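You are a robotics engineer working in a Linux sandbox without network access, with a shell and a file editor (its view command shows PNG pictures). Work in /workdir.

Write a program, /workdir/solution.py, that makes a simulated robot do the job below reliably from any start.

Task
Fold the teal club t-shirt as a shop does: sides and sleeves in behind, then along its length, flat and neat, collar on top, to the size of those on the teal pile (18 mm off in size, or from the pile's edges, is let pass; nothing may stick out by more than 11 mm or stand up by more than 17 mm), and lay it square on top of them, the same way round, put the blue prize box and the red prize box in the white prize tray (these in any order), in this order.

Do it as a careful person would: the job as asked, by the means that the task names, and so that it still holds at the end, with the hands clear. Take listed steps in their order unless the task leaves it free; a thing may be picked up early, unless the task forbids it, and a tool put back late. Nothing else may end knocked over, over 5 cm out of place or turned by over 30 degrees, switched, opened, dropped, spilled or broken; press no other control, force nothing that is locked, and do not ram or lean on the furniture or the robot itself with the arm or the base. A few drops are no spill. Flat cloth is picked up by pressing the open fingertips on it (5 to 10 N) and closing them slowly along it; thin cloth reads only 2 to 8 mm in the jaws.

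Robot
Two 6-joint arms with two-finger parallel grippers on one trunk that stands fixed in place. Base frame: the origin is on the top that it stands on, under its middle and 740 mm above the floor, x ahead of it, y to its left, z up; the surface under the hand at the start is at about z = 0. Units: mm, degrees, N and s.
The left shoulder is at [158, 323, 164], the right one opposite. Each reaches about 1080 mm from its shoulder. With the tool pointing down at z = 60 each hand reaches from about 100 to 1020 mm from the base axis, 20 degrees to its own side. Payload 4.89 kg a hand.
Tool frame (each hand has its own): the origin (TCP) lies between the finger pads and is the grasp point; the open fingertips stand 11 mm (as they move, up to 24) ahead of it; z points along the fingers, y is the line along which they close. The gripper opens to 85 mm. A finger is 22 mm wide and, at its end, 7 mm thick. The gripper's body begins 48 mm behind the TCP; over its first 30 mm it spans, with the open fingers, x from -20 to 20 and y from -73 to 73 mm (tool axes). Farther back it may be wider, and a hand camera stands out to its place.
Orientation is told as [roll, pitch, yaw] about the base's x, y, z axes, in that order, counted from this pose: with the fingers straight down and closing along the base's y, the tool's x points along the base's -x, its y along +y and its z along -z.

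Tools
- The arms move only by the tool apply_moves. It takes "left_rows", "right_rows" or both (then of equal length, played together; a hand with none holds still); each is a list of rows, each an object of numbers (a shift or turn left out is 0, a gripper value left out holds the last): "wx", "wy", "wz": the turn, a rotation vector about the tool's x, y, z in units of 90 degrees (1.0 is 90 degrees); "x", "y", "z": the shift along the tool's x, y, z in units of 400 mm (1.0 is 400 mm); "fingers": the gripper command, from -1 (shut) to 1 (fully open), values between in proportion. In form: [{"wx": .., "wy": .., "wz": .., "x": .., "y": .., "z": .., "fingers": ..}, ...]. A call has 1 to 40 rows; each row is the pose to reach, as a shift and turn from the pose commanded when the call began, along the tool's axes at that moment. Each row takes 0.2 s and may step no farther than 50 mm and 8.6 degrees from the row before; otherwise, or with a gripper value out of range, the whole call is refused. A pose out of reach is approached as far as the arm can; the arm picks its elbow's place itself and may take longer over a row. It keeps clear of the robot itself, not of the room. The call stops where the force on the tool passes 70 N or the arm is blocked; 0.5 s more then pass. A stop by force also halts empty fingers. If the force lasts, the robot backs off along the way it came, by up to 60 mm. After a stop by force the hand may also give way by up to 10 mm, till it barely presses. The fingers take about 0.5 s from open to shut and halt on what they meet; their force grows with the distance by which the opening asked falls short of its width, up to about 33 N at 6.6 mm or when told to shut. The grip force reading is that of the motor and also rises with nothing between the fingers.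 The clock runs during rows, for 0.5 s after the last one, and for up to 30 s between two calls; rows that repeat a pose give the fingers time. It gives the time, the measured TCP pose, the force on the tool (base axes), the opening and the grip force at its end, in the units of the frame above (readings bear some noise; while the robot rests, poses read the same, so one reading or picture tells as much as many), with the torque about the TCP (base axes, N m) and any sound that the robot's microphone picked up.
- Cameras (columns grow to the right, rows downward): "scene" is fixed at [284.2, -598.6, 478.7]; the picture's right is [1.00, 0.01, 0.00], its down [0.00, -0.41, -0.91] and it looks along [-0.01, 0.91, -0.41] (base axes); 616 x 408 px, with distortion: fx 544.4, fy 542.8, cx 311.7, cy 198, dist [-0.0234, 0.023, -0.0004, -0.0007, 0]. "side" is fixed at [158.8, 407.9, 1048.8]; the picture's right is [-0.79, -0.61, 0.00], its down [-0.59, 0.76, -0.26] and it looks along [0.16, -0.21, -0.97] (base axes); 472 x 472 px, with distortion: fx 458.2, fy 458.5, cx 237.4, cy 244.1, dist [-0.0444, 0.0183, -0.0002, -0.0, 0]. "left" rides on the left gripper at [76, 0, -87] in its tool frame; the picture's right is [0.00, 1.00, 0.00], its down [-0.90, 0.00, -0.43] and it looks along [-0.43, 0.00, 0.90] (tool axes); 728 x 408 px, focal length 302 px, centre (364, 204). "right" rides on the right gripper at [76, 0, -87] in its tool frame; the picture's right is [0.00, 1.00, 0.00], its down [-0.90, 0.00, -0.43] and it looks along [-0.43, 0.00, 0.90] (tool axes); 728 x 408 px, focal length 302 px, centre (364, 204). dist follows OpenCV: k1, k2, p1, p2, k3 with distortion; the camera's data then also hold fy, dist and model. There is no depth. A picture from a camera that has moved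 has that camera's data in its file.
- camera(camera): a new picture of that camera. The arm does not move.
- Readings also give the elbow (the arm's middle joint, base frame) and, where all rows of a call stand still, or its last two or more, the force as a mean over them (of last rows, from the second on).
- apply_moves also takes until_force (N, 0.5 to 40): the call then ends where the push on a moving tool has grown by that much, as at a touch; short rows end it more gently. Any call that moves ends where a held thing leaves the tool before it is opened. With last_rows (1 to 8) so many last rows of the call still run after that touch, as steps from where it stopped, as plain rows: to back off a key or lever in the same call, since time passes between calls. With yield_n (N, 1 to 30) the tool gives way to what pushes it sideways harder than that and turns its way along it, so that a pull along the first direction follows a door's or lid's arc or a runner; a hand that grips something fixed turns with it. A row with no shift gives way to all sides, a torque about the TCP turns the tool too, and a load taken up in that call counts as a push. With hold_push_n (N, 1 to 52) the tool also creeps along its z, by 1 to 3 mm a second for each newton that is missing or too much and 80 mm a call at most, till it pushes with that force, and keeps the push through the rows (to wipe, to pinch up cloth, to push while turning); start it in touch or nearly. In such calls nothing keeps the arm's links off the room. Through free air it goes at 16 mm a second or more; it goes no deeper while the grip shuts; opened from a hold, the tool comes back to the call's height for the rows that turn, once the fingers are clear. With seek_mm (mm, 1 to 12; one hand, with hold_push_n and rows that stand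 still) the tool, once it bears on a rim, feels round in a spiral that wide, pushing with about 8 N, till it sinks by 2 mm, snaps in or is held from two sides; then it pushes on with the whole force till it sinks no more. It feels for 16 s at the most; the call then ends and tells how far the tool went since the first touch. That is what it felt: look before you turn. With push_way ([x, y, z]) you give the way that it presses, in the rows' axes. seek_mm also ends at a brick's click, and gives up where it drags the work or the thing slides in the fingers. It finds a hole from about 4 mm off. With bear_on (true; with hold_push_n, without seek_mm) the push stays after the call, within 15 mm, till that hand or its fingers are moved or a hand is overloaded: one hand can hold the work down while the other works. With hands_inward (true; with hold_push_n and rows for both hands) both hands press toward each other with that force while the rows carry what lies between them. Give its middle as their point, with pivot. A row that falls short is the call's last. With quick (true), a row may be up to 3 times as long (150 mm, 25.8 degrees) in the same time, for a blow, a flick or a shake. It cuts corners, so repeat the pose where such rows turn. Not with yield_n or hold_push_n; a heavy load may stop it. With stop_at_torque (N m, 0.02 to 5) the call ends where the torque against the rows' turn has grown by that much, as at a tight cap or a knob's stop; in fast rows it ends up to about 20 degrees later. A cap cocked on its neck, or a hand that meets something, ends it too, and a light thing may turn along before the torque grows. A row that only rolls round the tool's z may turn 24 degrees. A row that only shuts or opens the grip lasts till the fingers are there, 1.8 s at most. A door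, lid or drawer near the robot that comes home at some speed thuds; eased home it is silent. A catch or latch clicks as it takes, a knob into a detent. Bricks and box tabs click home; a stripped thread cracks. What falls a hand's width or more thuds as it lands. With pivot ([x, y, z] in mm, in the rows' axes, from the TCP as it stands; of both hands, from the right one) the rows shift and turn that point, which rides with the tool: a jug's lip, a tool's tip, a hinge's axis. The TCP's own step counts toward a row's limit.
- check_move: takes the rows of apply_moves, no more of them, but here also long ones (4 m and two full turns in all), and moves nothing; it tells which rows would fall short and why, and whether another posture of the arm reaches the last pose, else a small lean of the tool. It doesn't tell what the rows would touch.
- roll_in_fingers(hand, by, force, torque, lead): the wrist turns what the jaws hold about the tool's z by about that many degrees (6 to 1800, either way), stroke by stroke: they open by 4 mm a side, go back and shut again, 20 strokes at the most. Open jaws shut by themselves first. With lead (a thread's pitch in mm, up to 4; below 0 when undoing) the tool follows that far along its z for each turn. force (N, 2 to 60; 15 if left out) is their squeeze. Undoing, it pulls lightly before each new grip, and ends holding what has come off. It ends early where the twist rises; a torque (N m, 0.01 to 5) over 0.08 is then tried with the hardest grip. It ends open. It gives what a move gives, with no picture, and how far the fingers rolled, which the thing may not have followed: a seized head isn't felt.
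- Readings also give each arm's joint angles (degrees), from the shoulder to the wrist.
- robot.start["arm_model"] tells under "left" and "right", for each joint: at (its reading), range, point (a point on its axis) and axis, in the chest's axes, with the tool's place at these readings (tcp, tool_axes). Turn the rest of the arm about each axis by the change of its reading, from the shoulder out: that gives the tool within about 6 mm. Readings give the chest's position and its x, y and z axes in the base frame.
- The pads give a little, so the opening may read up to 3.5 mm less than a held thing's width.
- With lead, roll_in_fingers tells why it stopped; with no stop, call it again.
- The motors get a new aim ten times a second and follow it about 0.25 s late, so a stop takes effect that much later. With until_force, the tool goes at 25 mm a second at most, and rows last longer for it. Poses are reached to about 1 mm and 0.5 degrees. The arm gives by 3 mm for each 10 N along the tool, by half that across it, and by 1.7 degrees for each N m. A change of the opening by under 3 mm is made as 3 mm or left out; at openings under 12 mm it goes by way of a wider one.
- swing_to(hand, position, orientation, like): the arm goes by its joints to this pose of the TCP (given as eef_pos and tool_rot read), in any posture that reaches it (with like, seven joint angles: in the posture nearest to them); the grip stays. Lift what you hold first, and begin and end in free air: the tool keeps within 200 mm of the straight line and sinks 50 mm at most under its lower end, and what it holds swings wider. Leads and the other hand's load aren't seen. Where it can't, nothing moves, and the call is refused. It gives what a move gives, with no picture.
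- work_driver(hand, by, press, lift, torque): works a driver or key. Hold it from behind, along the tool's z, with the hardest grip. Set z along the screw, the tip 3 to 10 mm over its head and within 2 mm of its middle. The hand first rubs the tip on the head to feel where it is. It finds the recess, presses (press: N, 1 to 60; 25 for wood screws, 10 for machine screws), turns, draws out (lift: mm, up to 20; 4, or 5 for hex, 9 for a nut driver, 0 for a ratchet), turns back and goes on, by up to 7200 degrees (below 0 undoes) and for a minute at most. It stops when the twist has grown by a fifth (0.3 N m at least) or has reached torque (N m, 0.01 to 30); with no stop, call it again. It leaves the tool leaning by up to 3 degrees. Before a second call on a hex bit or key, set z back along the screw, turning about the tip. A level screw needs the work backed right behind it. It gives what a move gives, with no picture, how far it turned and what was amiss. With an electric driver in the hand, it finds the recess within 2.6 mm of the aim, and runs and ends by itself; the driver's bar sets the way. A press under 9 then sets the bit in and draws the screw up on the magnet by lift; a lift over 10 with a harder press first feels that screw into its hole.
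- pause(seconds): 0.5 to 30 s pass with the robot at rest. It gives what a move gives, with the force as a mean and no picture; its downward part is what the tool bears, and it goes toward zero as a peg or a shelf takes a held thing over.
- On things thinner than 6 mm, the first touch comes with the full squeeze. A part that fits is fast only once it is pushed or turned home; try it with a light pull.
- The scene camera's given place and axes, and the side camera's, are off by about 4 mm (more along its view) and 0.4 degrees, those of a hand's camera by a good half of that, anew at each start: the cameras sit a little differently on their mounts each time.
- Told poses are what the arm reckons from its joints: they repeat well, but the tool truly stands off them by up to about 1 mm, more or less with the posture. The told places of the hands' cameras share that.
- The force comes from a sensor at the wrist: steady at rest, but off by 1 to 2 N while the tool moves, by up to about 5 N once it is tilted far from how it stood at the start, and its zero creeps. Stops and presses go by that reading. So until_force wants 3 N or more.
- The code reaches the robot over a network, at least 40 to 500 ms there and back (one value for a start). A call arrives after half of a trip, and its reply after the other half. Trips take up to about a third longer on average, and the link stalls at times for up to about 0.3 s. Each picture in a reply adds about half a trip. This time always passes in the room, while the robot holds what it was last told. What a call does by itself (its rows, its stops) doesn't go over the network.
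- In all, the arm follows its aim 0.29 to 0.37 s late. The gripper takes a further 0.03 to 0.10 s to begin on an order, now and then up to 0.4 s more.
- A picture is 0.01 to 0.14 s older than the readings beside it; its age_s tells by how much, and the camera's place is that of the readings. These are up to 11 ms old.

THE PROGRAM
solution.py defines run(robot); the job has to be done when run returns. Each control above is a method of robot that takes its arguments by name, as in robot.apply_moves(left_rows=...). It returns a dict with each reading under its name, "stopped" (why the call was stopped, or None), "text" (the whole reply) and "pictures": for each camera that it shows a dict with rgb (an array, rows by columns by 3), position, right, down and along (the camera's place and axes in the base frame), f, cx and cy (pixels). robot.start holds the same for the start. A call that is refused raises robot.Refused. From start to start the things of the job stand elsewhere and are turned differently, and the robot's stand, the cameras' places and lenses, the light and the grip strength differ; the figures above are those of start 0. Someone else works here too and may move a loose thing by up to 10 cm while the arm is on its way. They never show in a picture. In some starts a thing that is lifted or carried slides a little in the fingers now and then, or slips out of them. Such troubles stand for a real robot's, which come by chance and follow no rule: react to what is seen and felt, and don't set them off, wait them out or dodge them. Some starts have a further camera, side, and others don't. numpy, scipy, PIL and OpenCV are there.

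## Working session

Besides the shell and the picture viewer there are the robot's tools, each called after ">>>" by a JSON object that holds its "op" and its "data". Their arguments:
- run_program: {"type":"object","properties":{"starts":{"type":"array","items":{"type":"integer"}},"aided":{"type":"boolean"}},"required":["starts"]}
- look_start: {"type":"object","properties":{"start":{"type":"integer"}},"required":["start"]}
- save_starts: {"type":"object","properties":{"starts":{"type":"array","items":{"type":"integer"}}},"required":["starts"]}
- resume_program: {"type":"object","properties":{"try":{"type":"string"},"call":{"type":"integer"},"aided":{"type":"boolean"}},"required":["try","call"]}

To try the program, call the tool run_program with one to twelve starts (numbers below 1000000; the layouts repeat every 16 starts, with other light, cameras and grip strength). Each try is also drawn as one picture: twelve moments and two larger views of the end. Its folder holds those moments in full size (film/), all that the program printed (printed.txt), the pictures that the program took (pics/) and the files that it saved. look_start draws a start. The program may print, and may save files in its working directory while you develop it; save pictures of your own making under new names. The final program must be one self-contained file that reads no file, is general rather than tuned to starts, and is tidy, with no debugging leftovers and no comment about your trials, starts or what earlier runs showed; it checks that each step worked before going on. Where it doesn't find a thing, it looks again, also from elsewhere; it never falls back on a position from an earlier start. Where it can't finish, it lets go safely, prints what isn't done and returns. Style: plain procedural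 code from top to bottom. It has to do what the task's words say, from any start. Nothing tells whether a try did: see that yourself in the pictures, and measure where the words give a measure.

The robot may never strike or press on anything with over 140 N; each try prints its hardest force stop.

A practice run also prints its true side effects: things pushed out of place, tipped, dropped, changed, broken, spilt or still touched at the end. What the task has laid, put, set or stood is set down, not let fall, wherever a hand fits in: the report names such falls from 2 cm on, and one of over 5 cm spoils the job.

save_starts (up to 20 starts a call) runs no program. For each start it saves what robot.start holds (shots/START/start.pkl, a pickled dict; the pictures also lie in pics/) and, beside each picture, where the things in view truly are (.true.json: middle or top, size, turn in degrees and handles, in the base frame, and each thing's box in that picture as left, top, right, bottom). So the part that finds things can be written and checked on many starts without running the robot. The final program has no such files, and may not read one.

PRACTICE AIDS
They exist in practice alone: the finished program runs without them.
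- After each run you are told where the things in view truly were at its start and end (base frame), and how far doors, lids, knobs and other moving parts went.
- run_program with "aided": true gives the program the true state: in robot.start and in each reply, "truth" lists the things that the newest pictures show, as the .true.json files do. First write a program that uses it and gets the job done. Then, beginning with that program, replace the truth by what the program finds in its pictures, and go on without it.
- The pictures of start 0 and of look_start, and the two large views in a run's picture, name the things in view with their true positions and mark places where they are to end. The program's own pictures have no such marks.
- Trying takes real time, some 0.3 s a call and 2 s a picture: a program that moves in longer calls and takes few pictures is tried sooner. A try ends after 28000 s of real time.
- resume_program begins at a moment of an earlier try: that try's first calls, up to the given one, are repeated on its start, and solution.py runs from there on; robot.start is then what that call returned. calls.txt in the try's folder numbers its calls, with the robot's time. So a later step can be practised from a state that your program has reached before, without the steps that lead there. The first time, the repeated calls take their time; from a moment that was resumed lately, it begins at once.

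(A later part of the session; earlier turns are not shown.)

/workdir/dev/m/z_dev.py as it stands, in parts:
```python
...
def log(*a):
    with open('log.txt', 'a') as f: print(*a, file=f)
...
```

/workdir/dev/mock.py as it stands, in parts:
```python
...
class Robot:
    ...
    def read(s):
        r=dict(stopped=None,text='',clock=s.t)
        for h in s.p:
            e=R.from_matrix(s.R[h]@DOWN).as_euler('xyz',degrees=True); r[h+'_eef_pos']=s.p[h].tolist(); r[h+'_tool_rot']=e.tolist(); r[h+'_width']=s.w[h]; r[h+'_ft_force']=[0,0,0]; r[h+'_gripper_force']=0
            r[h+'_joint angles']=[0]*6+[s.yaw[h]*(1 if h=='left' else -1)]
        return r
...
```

View /workdir/v/t.png

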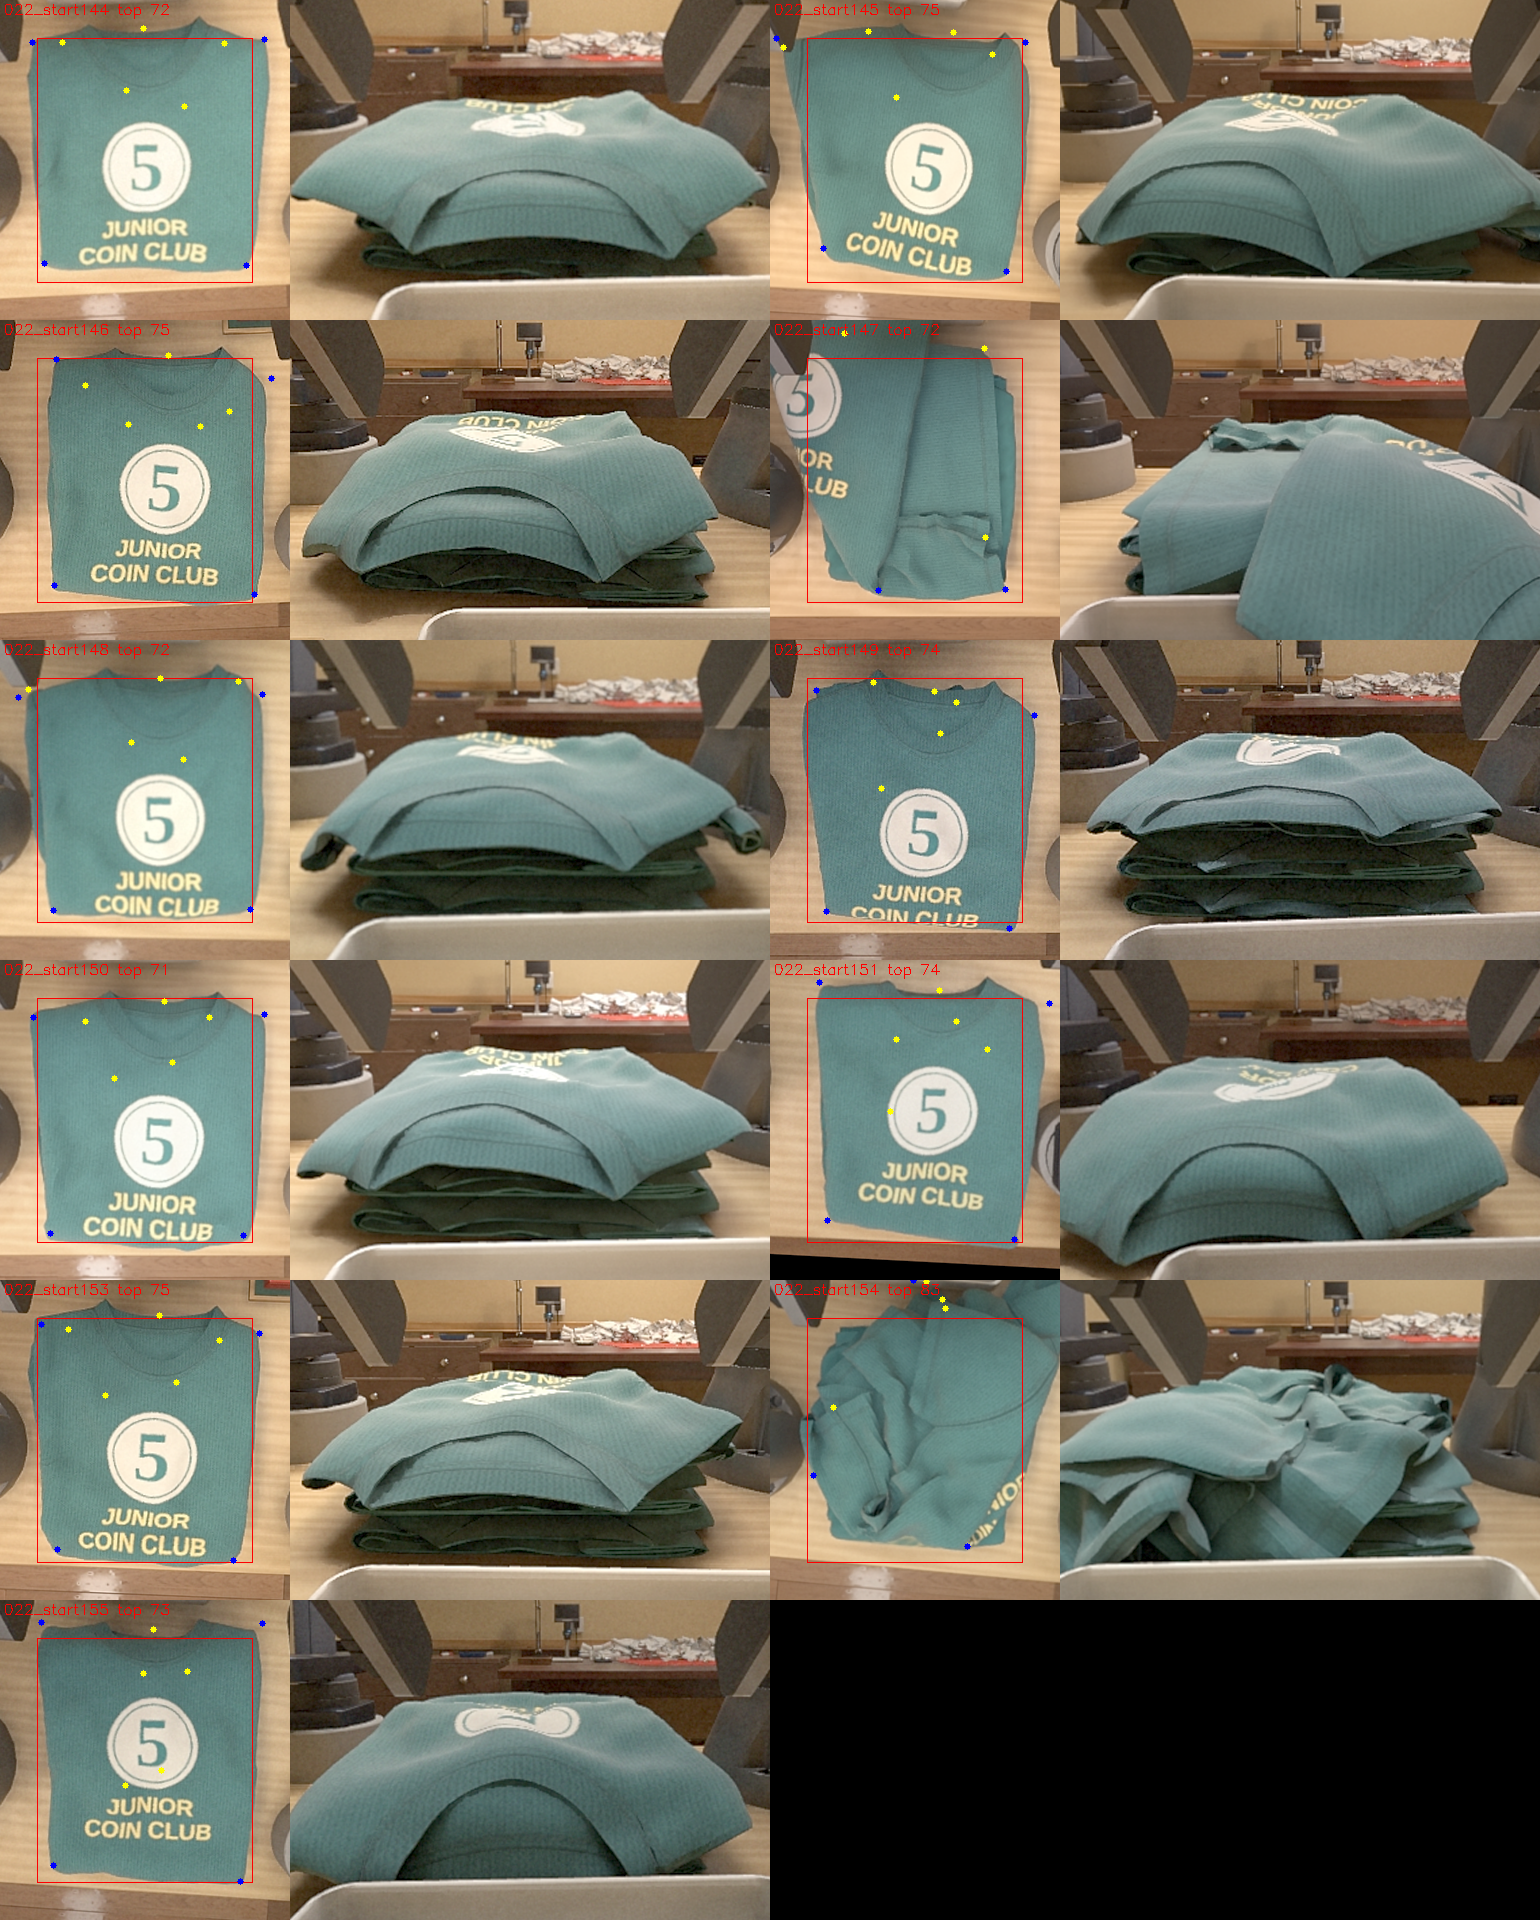

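```bash
cd /workdir; ls runs | sed 's/_start.*//' | uniq -c | tr '\n' ' '; echo; for r in $(ls runs | sed 's/_start.*//' | uniq); do d=$(ls -d runs/${r}* | head -1); echo "$r $(ls -d runs/${r}* | wc -l) $(grep -c . $d/solution.py) $(grep -n 'def ' $d/solution.py | tail -6 | sed 's/.*def //;s/(.*//' | tr '\n' ' ')"; done; cat dev/h1.py | head -70; grep -h "BASE1\|PACKET" runs/022_start15{1,5}/log.txt | cut -c1-250
```

```text
      1 002       4 003       8 004       4 005       4 006       4 007       1 008       1 009       1 010       4 011       1 012       1 013       1 014       8 015       4 016       4 017       1 018       1 019       8 020       8 021      12 022 
002 1 119 go snap shirt_truth project topview run 
003 4 149 look arc release run sleeve hem 
004 8 152 shirt_frame pinch look arc release run 
005 4 149 look arc release run v chk 
006 4 100 snap truth project topview run v 
007 4 216 arc release wrap run sleeve hem 
008 1 204 pinch arc release wrap run close 
009 1 218 pinch arc release wrap run c 
010 1 219 frame pinch arc release wrap run 
011 4 292 nip let_go hem_op sleeve_op look run 
012 1 274 sleeve_op look runno watch filmed run 
013 1 274 sleeve_op look runno watch filmed run 
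014 1 274 sleeve_op look runno watch filmed run 
015 8 274 look runno watch filmed run test 
016 4 323 safe nip2 hem_op sleeve_op half_op run 
017 4 371 half_op pick_op lift_op lay_op final run 
018 1 423 slide_op pick2 views carry2 lay2 run 
019 1 423 slide_op pick2 views carry2 lay2 run 
020 8 518 truth take_picture profile look_again pinch run 
021 8 609 truth take_picture profile pinch base run 
022 12 634 pinch base top after_lay views run 
def run(robot):
    init(robot); k=runno()-12; log('variant',k,os.getcwd())
    S['cal']['left']=np.array([1.751,-0.583,-0.0136,-0.0469,0.255,0.0245,0.0277]); S['c']=np.array([449,625.]); f=np.array([183.5,622.4,1.4]); Y=f[2]
    watch()
    move('left',at((330,640),200,Y+90),22)
    P=lambda a,b,z,t=0,tow=0,yaw=90:at(world(f,a,b),z+24,Y+yaw,t,Y+tow)
    if k==0:
        log('half',nip('left',P(9,2,8,8,-90)))
        ways=[P(a,0,a,8,-90) for a in (60,120,180)]+[P(245-240*np.cos(t),0,240*np.sin(t)+15) for t in np.radians([90,105,120,135,150,160,170,180])]
        filmed(ways,1,step=45)
    if k==1:
        log('half',nip('left',P(9,2,8,8,-90)))
        ways=[P(30,0,30,8,-90),P(70,0,40,15,180),P(120,0,45,30,180),P(170,0,45,40,180),P(230,0,50,40,180),P(300,0,55,40,180),P(400,0,55,20,180),P(480,0,30,0,180)]
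        filmed(ways,1,step=45)
    if k==2:
        log('half',nip('left',P(9,95,14,0,0)))
        ways=[P(a,95,a*0.9) for a in (60,120,180)]+[P(245-240*np.cos(t),95,220*np.sin(t)+15) for t in np.radians([90,105,120,135,150,160,170,180])]
        filmed(ways,1,step=45)
    let_go('left',24,np.r_[unit(Y)*12,12]); move('left',P(300,0,300))
    log(profile(overview('l5'),f))
BASE1 76 {'left': [5.511629205198719, 0.7603919176963596], 'right': [-0.4120671816289781, 1.0837924184034244]} [138.1708099366659, 669.0130564180937, -0.9713648395155176] [402.76165739319515, 653.0230001673223] [[-82.95340852781509, 168.6744978369461
PACKET [413.78080092 666.34372855  -2.50577657] 256.0454031372732 202.76578049326878
PACKET [595.51553264 320.55133563 132.76119225] 265.980002132475 205.08180792088316
BASE1 120 {'left': [5.1072883082765745, 4.306265233846935], 'right': [-0.36697237530424925, 1.6026134627807893]} [182.51521215681717, 675.7148865334522, -3.0340034971835688] [443.60177976764, 650.4749906024193] [[-31.02436585353504, 188.9956176018711
PACKET [468.32506808 659.44986944  -4.46412294] 256.6244035284909 197.22381182820922
PACKET [591.4247132  318.09692701 130.27857066] 267.07029899570114 200.0150231589576
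```

```bash
cd /workdir; cat dev/tile.py; python3 - <<'EOF'
import glob,cv2,numpy as np
ims=[]
for d in sorted(glob.glob('/workdir/runs/022_*')):
    f=glob.glob(d+'/p*_fold_in_half.png')
    if f:
        im=cv2.imread(f[0]); im=cv2.resize(im,None,fx=0.7,fy=0.7,interpolation=cv2.INTER_AREA); cv2.putText(im,d[-3:],(3,14),0,0.5,(0,0,255),1); ims.append(im)
ims+=[0*ims[0]]*(-len(ims)%3)
cv2.imwrite('/workdir/v/t.png',np.vstack([np.hstack(ims[i:i+3]) for i in range(0,len(ims),3)]))
EOF
```

```text
#!/usr/bin/env python3
import sys, cv2, numpy as np, glob, os
# tile.py run cols scale names...   (run may be a glob such as 003_start1)
runs=sorted(glob.glob('/workdir/runs/%s'%sys.argv[1]) or glob.glob('/workdir/runs/%s*'%sys.argv[1]), key=lambda s:(s.split('_start')[0], int(''.join(c for c in s.split('_start')[1].split('_')[0] if c.isdigit()))))
cols=int(sys.argv[2]); sc=float(sys.argv[3])
ims=[]
for run in runs:
  for n in sys.argv[4:]:
    for f in sorted(glob.glob(f'{run}/{n}.png')):
        im=cv2.imread(f); im=cv2.resize(im,None,fx=sc,fy=sc,interpolation=cv2.INTER_AREA if sc<1 else cv2.INTER_CUBIC)
        if os.environ.get('G'): im=(255*(im/255.)**float(os.environ['G'])).astype('u1')
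        cv2.putText(im,run.split('_start')[1]+' '+os.path.basename(f)[:-4],(4,16),0,0.55,(0,255,255),1); ims.append(im)
H=max(i.shape[0] for i in ims); W=max(i.shape[1] for i in ims)
ims=[cv2.copyMakeBorder(i,0,H-i.shape[0],0,W-i.shape[1],cv2.BORDER_CONSTANT) for i in ims]
while len(ims)%cols: ims.append(ims[0]*0)
cv2.imwrite('/workdir/v/t.png',np.vstack([np.hstack(ims[k:k+cols]) for k in range(0,len(ims),cols)]))
```

View /workdir/v/t.png

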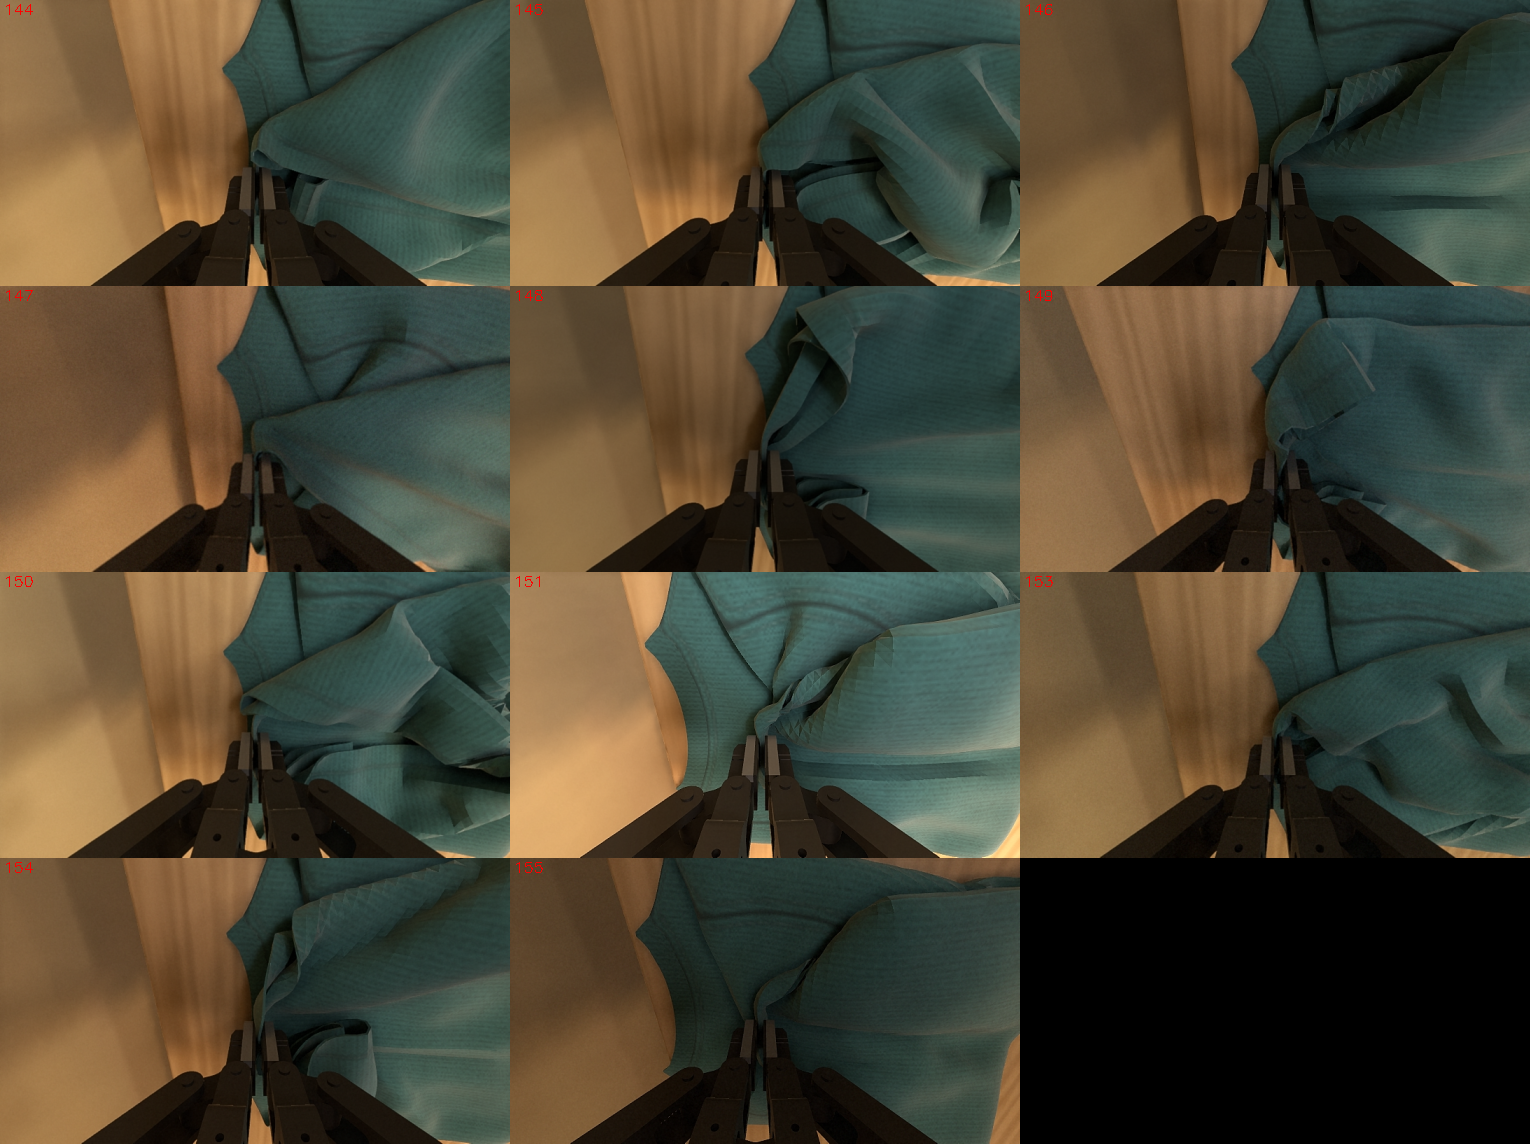

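```bash
cd /workdir; ls runs/012* runs/013* runs/014* | grep -v pkl | tr '\n' ' '; sed -n '/^def watch/,/^def run(/p' runs/012*/solution.py; python3 - <<'EOF'
import glob,cv2,numpy as np
rows=[]
for r in ('012','013','014'):
    d=glob.glob('/workdir/runs/%s*'%r)[0]; fs=sorted(glob.glob(d+'/f*.png')); fs=[f for f in fs if 'film' not in f]; print(len(fs))
    ims=[cv2.resize(cv2.imread(f)[40:340,160:600],None,fx=0.7,fy=0.7,interpolation=cv2.INTER_AREA) for f in fs[:12]]
    ims+=[0*ims[0]]*(12-len(ims)); rows+=[np.hstack(ims[:6]),np.hstack(ims[6:])]
cv2.imwrite('/workdir/v/t.png',np.vstack(rows))
EOF
```

```text
runs/012_start0: calls.txt film film.png l5.png l5_top.png log.txt pics printed.txt solution.py w005.png w007.png w009.png w011.png w013.png w015.png w017.png w019.png w021.png w023.png w025.png  runs/013_start0: calls.txt film film.png l5.png l5_top.png log.txt pics printed.txt solution.py w005.png w007.png w009.png w011.png w013.png w015.png w017.png w019.png  runs/014_start0: calls.txt film film.png l5.png l5_top.png log.txt pics printed.txt solution.py w005.png w007.png w009.png w011.png w013.png w015.png w017.png w019.png w021.png w023.png w025.png def watch(): move('right',[at((470,50),250,-90,30,90),at((450,300),170,-90,80,90)],85)
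def filmed(ways,every,**kw):
    for i in range(0,len(ways),every):
        move('left',ways[i:i+every],**kw); snap('right','w%03d'%S['n'])
def run(robot):
0Traceback (most recent call last):
  File "<stdin>", line 6, in <module>
IndexError: list index out of range
```

View /workdir/v/t.png

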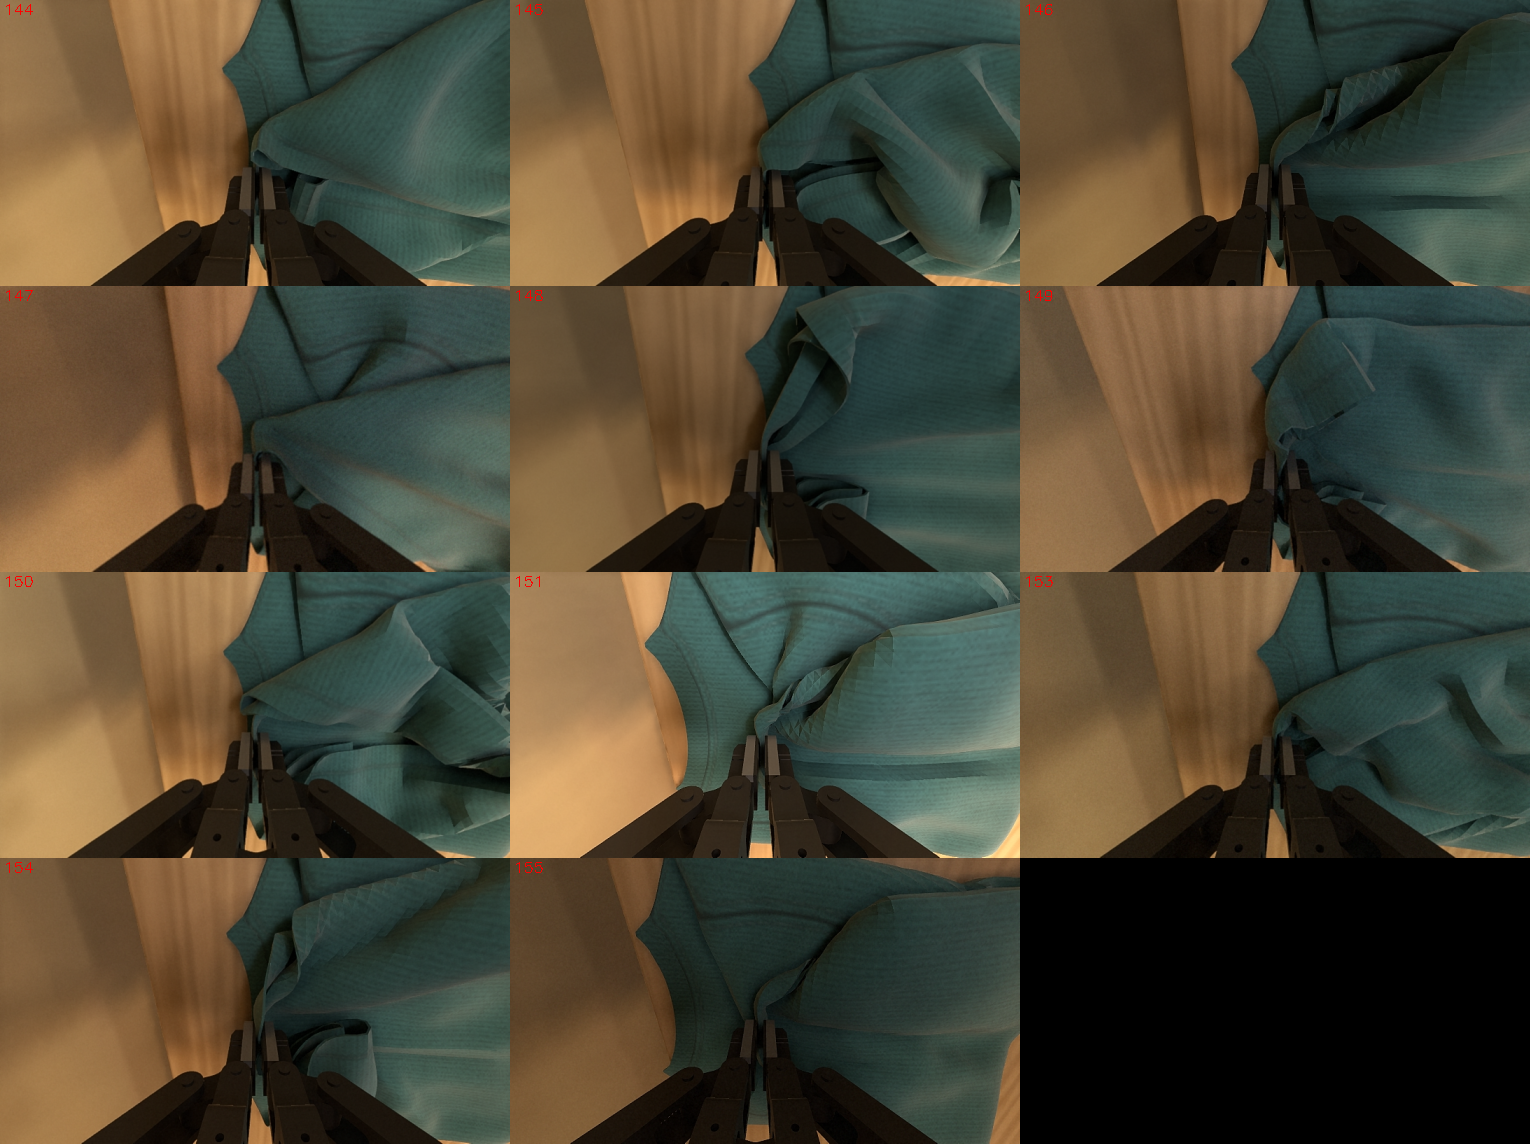

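```bash
cd /workdir; python3 - <<'EOF'
import glob,cv2,numpy as np
rows=[]
for r in ('012','013','014'):
    d=glob.glob('/workdir/runs/%s*'%r)[0]; fs=sorted(glob.glob(d+'/w*.png'))
    ims=[cv2.resize(cv2.imread(f)[0:408,100:640],None,fx=0.58,fy=0.58,interpolation=cv2.INTER_AREA) for f in fs[:11]]
    ims.append(cv2.resize(cv2.imread(d+'/l5_top.png'),ims[0].shape[1::-1]))
    ims+=[0*ims[0]]*(12-len(ims)); rows+=[np.hstack(ims[:6]),np.hstack(ims[6:])]
cv2.imwrite('/workdir/v/t.png',(255*(np.vstack(rows)/255.)**0.7).astype('u1'))
EOF
```

```text
(no output)
```

View /workdir/v/t.png

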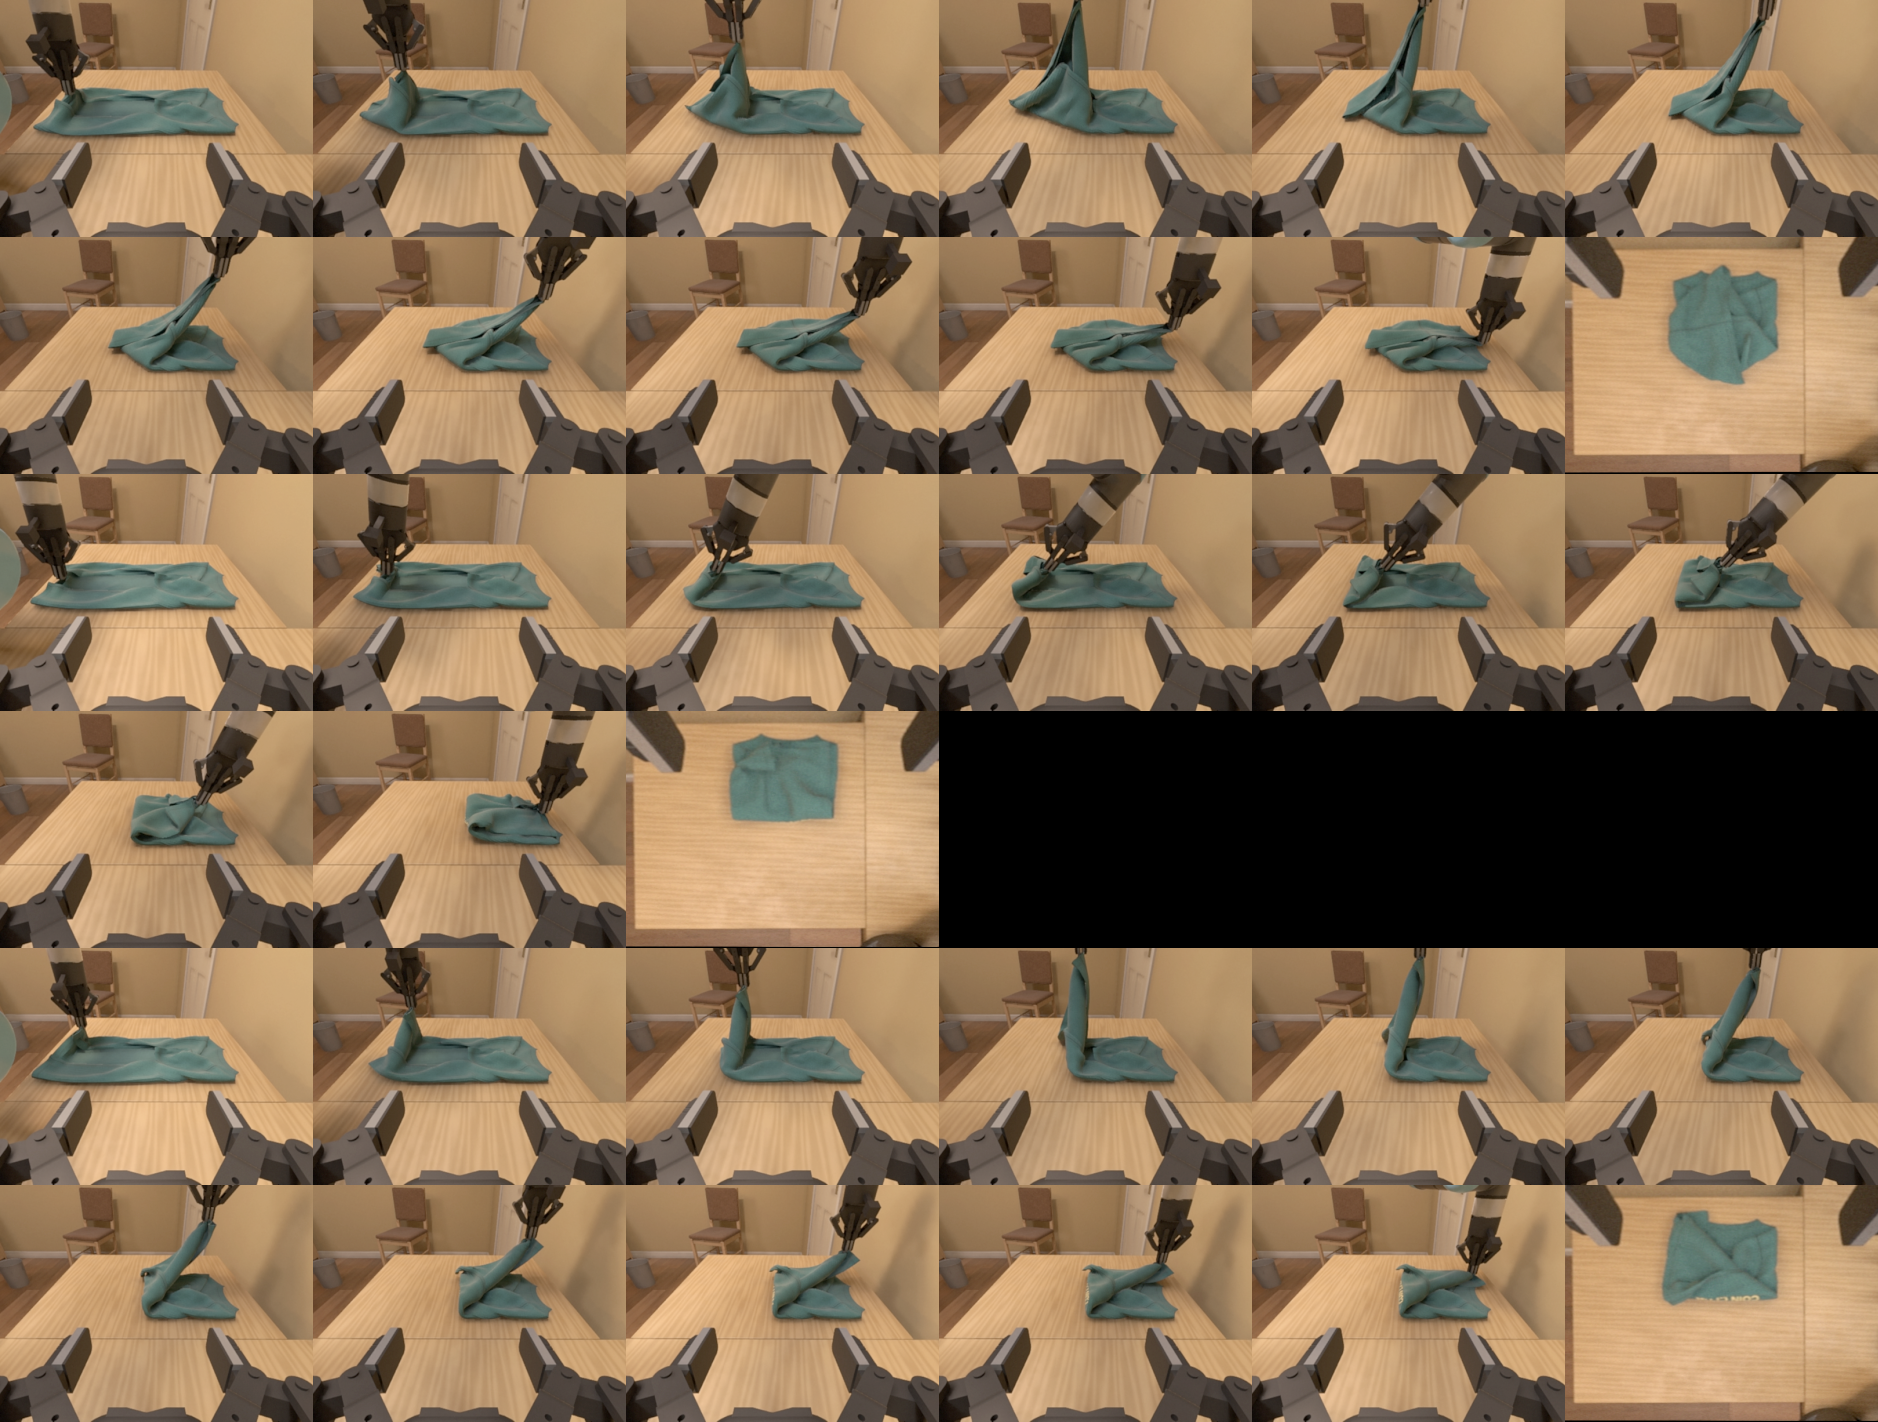

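```bash
cd /workdir; cat > dev/pin.py <<'EOF'
#!/usr/bin/env python3
import sys,glob,re
for r in sys.argv[1:]:
  for d in sorted(glob.glob('/workdir/runs/%s*'%r)):
    L=open(d+'/log.txt').read().split('\n'); out=[]
    for i,l in enumerate(L):
        if l.startswith('PINCH'):
            w,ok=l.split()[1:3]; c=L[i-1] if ok=='True' else L[i-3]; m=re.search(r't=(\S+) real=(\d+) l q=(\[.*?\]) F=(\[.*?\]) w=(\S+) g=(\S+)',c); q=eval(m.group(3)); F=eval(m.group(4))
            p=re.search(r't=(\S+) real=(\d+)',L[i-2] if ok=='True' else L[i-4])
            print(d[-3:],'%s %s'%(w,ok[0]),'xy %3.0f %3.0f z %.1f yaw %4.0f lean %3.0f %3.0f'%tuple(q),'F %.1f'%F[2],'w',m.group(5),'g',m.group(6),'dt %.1f real %d'%(float(m.group(1))-float(p.group(1)),int(m.group(2))-int(p.group(2))))
EOF
python3 dev/pin.py 022
```

```text
144 24 T xy 206 795 z 25.9 yaw    0 lean  -0   0 F 8.7 w 5.2 g 4.2 dt 7.8 real 185
144 24 T xy 515 855 z 25.9 yaw   44 lean   0  -0 F 9.2 w 4.0 g 5.8 dt 7.5 real 182
144 24 T xy 209 465 z 27.7 yaw  179 lean -25   1 F 7.0 w 4.0 g 4.2 dt 7.7 real 157
144 24 T xy 503 397 z 25.9 yaw  -44 lean   0   0 F 7.9 w 4.8 g 6.6 dt 7.5 real 145
144 24 T xy 194 632 z 27.0 yaw   90 lean  -0  -7 F 8.6 w 3.6 g 4.7 dt 7.5 real 150
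145 24 T xy 216 814 z 28.1 yaw   -0 lean -25   1 F 8.5 w 3.6 g 10.9 dt 7.8 real 171
145 24 T xy 492 864 z 26.4 yaw   48 lean   0   0 F 8.4 w 3.6 g 37.0 dt 3.4 real 84
145 24 F xy 206 485 z 27.9 yaw  178 lean -25   1 F 7.4 w 3.3 g 5.2 dt 7.9 real 123
145 22 F xy 207 484 z 28.5 yaw  171 lean -25  -0 F 7.3 w 2.4 g 4.8 dt 7.8 real 119
145 26 F xy 211 486 z 28.1 yaw  167 lean -25   0 F 7.6 w 2.7 g 6.9 dt 7.8 real 151
145 24 F xy 213 485 z 28.0 yaw  162 lean -25  -0 F 8.2 w 2.4 g 7.8 dt 13.4 real 157
145 26 F xy 214 487 z 28.6 yaw  168 lean -25  -1 F 8.0 w 3.3 g 6.4 dt 12.4 real 110
145 29 T xy 213 486 z 28.1 yaw  167 lean -25  -1 F 7.2 w 2.7 g 36.8 dt 3.4 real 35
145 24 T xy 473 407 z 26.2 yaw  -44 lean   0  -0 F 8.1 w 4.8 g 10.7 dt 7.5 real 85
145 24 F xy 175 632 z 27.8 yaw   92 lean   0  -8 F 9.2 w 2.7 g 16.2 dt 7.6 real 86
145 22 T xy 175 632 z 28.0 yaw   93 lean   1  -8 F 6.7 w 3.6 g 6.2 dt 7.6 real 93
146 24 T xy 246 808 z 26.4 yaw    0 lean   0   0 F 7.8 w 4.0 g 9.7 dt 7.6 real 169
146 24 T xy 537 868 z 26.6 yaw   46 lean   0   0 F 8.9 w 4.0 g 30.4 dt 3.4 real 83
146 24 F xy 246 480 z 27.8 yaw  179 lean -15  -0 F 9.2 w 2.9 g 8.4 dt 7.6 real 127
146 22 F xy 251 479 z 28.3 yaw  170 lean -15   0 F 9.1 w 2.4 g 6.7 dt 7.8 real 129
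146 26 T xy 254 480 z 28.3 yaw  171 lean -15  -0 F 6.8 w 3.6 g 6.2 dt 12.1 real 206
146 24 T xy 530 410 z 26.5 yaw  -43 lean   0  -0 F 8.1 w 4.0 g 30.9 dt 3.4 real 40
146 24 T xy 217 630 z 26.9 yaw   92 lean  -0   0 F 6.6 w 4.0 g 31.5 dt 3.4 real 44
147 24 T xy 240 817 z 26.4 yaw    0 lean  -0   0 F 8.2 w 3.6 g 3.1 dt 7.6 real 178
147 24 T xy 537 871 z 26.6 yaw   47 lean  -0   0 F 8.6 w 3.6 g 4.1 dt 7.5 real 176
147 24 T xy 237 487 z 28.0 yaw  179 lean -15   0 F 7.3 w 4.0 g 2.8 dt 7.6 real 136
147 24 T xy 523 420 z 26.6 yaw  -44 lean   0  -0 F 8.4 w 3.6 g 4.8 dt 7.9 real 161
147 24 T xy 226 650 z 27.4 yaw   90 lean   0   0 F 8.7 w 3.6 g 4.6 dt 7.6 real 157
148 24 T xy 235 811 z 28.8 yaw    0 lean -25   0 F 7.5 w 3.6 g 8.2 dt 8.7 real 163
148 24 T xy 513 869 z 26.6 yaw   47 lean  -0   0 F 8.7 w 4.0 g 27.4 dt 3.8 real 117
148 24 F xy 229 480 z 27.7 yaw  178 lean -25   0 F 7.6 w 2.6 g 5.8 dt 12.6 real 223
148 22 F xy 230 476 z 28.2 yaw  181 lean -25   0 F 8.6 w 2.0 g 12.7 dt 8.0 real 136
148 26 F xy 235 478 z 28.7 yaw  175 lean -25  -0 F 7.5 w 2.6 g 11.3 dt 12.8 real 223
148 24 T xy 238 476 z 28.3 yaw  175 lean -25  -1 F 8.2 w 3.6 g 9.3 dt 8.4 real 87
148 24 T xy 496 401 z 26.4 yaw  -43 lean   0   0 F 8.2 w 4.0 g 27.7 dt 3.7 real 45
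148 24 F xy 195 632 z 26.7 yaw   92 lean  -0  -8 F 8.7 w 3.3 g 4.4 dt 7.7 real 71
148 22 T xy 194 632 z 26.7 yaw   94 lean   0  -8 F 8.8 w 3.6 g 8.9 dt 7.8 real 72
149 24 T xy 196 828 z 26.3 yaw   -2 lean  -0   0 F 7.5 w 4.1 g 12.4 dt 7.5 real 171
149 24 F xy 481 869 z 26.6 yaw   45 lean  -0   0 F 8.2 w 3.1 g 6.0 dt 7.6 real 174
149 22 T xy 473 866 z 26.3 yaw   39 lean   0   0 F 9.0 w 3.6 g 12.0 dt 7.5 real 184
149 24 T xy 195 500 z 27.4 yaw  176 lean -32   1 F 7.1 w 4.1 g 10.7 dt 7.7 real 143
149 24 F xy 440 419 z 26.5 yaw  -48 lean   1  -0 F 8.1 w 2.4 g 5.2 dt 7.7 real 160
149 22 T xy 437 417 z 26.3 yaw  -46 lean   0  -0 F 8.5 w 4.3 g 9.8 dt 7.7 real 84
149 24 F xy 161 659 z 27.6 yaw   89 lean  -0   0 F 7.4 w 3.1 g 10.5 dt 7.5 real 91
149 22 F xy 161 660 z 27.6 yaw   89 lean  -0   0 F 7.3 w 3.1 g 8.1 dt 7.5 real 98
149 26 T xy 162 660 z 27.4 yaw   89 lean  -0  -0 F 9.0 w 4.1 g 13.0 dt 7.5 real 77
150 24 T xy 218 822 z 26.6 yaw    1 lean  -0   0 F 9.5 w 4.4 g 7.5 dt 7.5 real 183
150 24 F xy 521 889 z 26.7 yaw   46 lean  -0   0 F 8.4 w 3.2 g 4.9 dt 7.6 real 164
150 22 T xy 514 887 z 26.4 yaw   41 lean   0   0 F 8.5 w 3.6 g 11.5 dt 7.6 real 170
150 24 T xy 225 497 z 27.8 yaw  180 lean -25  -0 F 8.2 w 4.4 g 6.2 dt 7.7 real 151
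150 24 F xy 517 430 z 26.9 yaw  -42 lean   0   0 F 8.0 w 3.2 g 4.4 dt 7.8 real 155
150 22 T xy 511 436 z 26.4 yaw  -39 lean   1   0 F 7.9 w 4.8 g 8.2 dt 7.6 real 118
150 24 F xy 206 653 z 26.8 yaw   93 lean  -0   0 F 3.0 w 2.8 g 5.2 dt 7.8 real 85
150 22 F xy 206 653 z 26.5 yaw   93 lean  -0   0 F 9.3 w 2.8 g 4.6 dt 7.8 real 80
150 26 T xy 207 652 z 26.9 yaw   93 lean  -0   0 F 6.0 w 3.6 g 6.1 dt 7.5 real 83
151 24 T xy 193 834 z 28.8 yaw   -0 lean -32   1 F 6.9 w 4.1 g 5.6 dt 7.5 real 130
151 24 T xy 465 881 z 26.6 yaw   48 lean   1   0 F 8.2 w 4.8 g 5.7 dt 7.7 real 164
151 24 T xy 184 504 z 27.0 yaw  177 lean -32   1 F 8.1 w 4.8 g 5.7 dt 7.7 real 137
151 24 T xy 440 430 z 27.1 yaw  -47 lean   0   0 F 6.3 w 4.3 g 21.5 dt 3.7 real 87
151 24 T xy 151 669 z 26.7 yaw   89 lean  -0   0 F 6.4 w 4.3 g 21.7 dt 3.4 real 96
152 24 T xy 214 818 z 26.0 yaw   -1 lean  -0   0 F 8.0 w 3.5 g 7.4 dt 7.6 real 175
152 24 T xy 507 870 z 26.4 yaw   44 lean   0   0 F 8.3 w 3.5 g 38.0 dt 3.4 real 117
152 24 F xy 213 489 z 28.3 yaw  177 lean -25   1 F 7.6 w 3.2 g 9.9 dt 7.6 real 171
152 22 F xy 218 487 z 28.1 yaw  167 lean -25   0 F 7.2 w 1.9 g 20.2 dt 7.8 real 135
152 26 F xy 220 488 z 28.6 yaw  166 lean -25   0 F 6.9 w 1.9 g 12.8 dt 13.0 real 222
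152 24 F xy 222 487 z 28.4 yaw  167 lean -25   0 F 7.2 w 2.4 g 10.5 dt 13.6 real 119
152 26 F xy 222 486 z 28.5 yaw  169 lean -25  -0 F 7.8 w 2.9 g 9.0 dt 8.6 real 89
152 29 F xy 223 484 z 28.3 yaw  173 lean -25  -1 F 8.3 w 3.2 g 11.8 dt 7.1 real 74
153 24 T xy 210 796 z 26.0 yaw   -0 lean  -0   0 F 9.3 w 3.6 g 5.7 dt 7.5 real 170
153 24 F xy 507 853 z 26.0 yaw   46 lean   0   1 F 9.1 w 2.9 g 4.2 dt 7.5 real 183
153 22 T xy 503 851 z 25.8 yaw   42 lean   0   0 F 8.2 w 4.4 g 9.0 dt 7.6 real 190
153 24 T xy 209 471 z 28.5 yaw  178 lean -25   1 F 6.9 w 3.9 g 6.5 dt 7.7 real 151
153 24 T xy 483 397 z 26.1 yaw  -44 lean   0  -0 F 7.9 w 4.4 g 10.5 dt 7.7 real 142
153 24 F xy 196 640 z 28.0 yaw   90 lean   0  -8 F 6.8 w 3.1 g 4.0 dt 7.5 real 78
153 22 T xy 193 642 z 28.1 yaw   90 lean   0  -7 F 6.6 w 3.6 g 6.2 dt 7.5 real 88
154 24 F xy 242 828 z 27.9 yaw   -0 lean -15   1 F 9.0 w 3.1 g 7.6 dt 9.1 real 197
154 22 T xy 246 833 z 27.5 yaw   -3 lean -15   1 F 8.9 w 3.5 g 4.6 dt 12.7 real 235
154 24 T xy 523 882 z 26.2 yaw   46 lean   0   0 F 7.0 w 3.9 g 29.8 dt 3.9 real 86
154 24 F xy 233 506 z 27.7 yaw  177 lean -25   1 F 6.7 w 1.2 g 29.3 dt 7.9 real 114
154 22 F xy 232 502 z 27.4 yaw  179 lean -25   1 F 7.8 w 2.3 g 5.9 dt 8.1 real 104
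154 26 F xy 234 504 z 27.6 yaw  178 lean -25   1 F 9.8 w 2.0 g 7.3 dt 8.3 real 126
154 24 F xy 231 507 z 27.7 yaw  174 lean -15   1 F 7.8 w 2.3 g 7.4 dt 12.5 real 97
154 26 F xy 232 514 z 28.0 yaw  174 lean -15   1 F 8.3 w 3.1 g 4.5 dt 8.3 real 79
154 29 T xy 235 514 z 28.3 yaw  169 lean -15   0 F 8.7 w 2.7 g 30.0 dt 2.8 real 26
154 24 T xy 498 421 z 26.2 yaw  -44 lean   0   0 F 8.9 w 3.5 g 11.6 dt 7.8 real 105
154 24 F xy 204 659 z 25.9 yaw   90 lean   0   0 F 10.1 w 2.3 g 29.0 dt 3.7 real 28
154 22 F xy 200 658 z 26.0 yaw   90 lean  -0   0 F 7.1 w 2.3 g 6.6 dt 7.9 real 77
154 26 T xy 202 660 z 26.6 yaw   90 lean  -0  -0 F 3.8 w 3.9 g 5.4 dt 8.3 real 94
155 24 T xy 229 836 z 26.1 yaw   -3 lean  -0  -0 F 8.0 w 3.9 g 9.6 dt 7.7 real 168
155 24 F xy 521 878 z 27.0 yaw   45 lean  -0   1 F 7.9 w 1.6 g 35.7 dt 3.1 real 79
155 22 F xy 517 877 z 26.8 yaw   42 lean   0   0 F 8.1 w 2.8 g 5.2 dt 7.5 real 176
155 26 F xy 516 875 z 26.9 yaw   41 lean   0   0 F 7.8 w 2.8 g 5.2 dt 7.7 real 145
155 24 F xy 513 877 z 27.0 yaw   42 lean   0   0 F 8.4 w 2.8 g 5.1 dt 7.8 real 148
155 26 F xy 512 875 z 27.2 yaw   41 lean   0   0 F 8.3 w 3.2 g 6.3 dt 7.7 real 149
155 29 T xy 512 874 z 27.0 yaw   40 lean   0   0 F 8.2 w 3.2 g 14.2 dt 6.9 real 153
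155 24 T xy 222 510 z 27.4 yaw  176 lean -25   1 F 7.8 w 3.9 g 7.5 dt 7.9 real 72
155 24 F xy 478 429 z 26.4 yaw  -48 lean   0   0 F 7.7 w 3.2 g 4.1 dt 7.5 real 81
155 22 T xy 471 430 z 26.4 yaw  -45 lean   0   0 F 7.8 w 3.9 g 6.5 dt 7.7 real 91
155 24 T xy 198 674 z 26.4 yaw   87 lean  -1   0 F 8.5 w 4.8 g 8.8 dt 7.7 real 105
```

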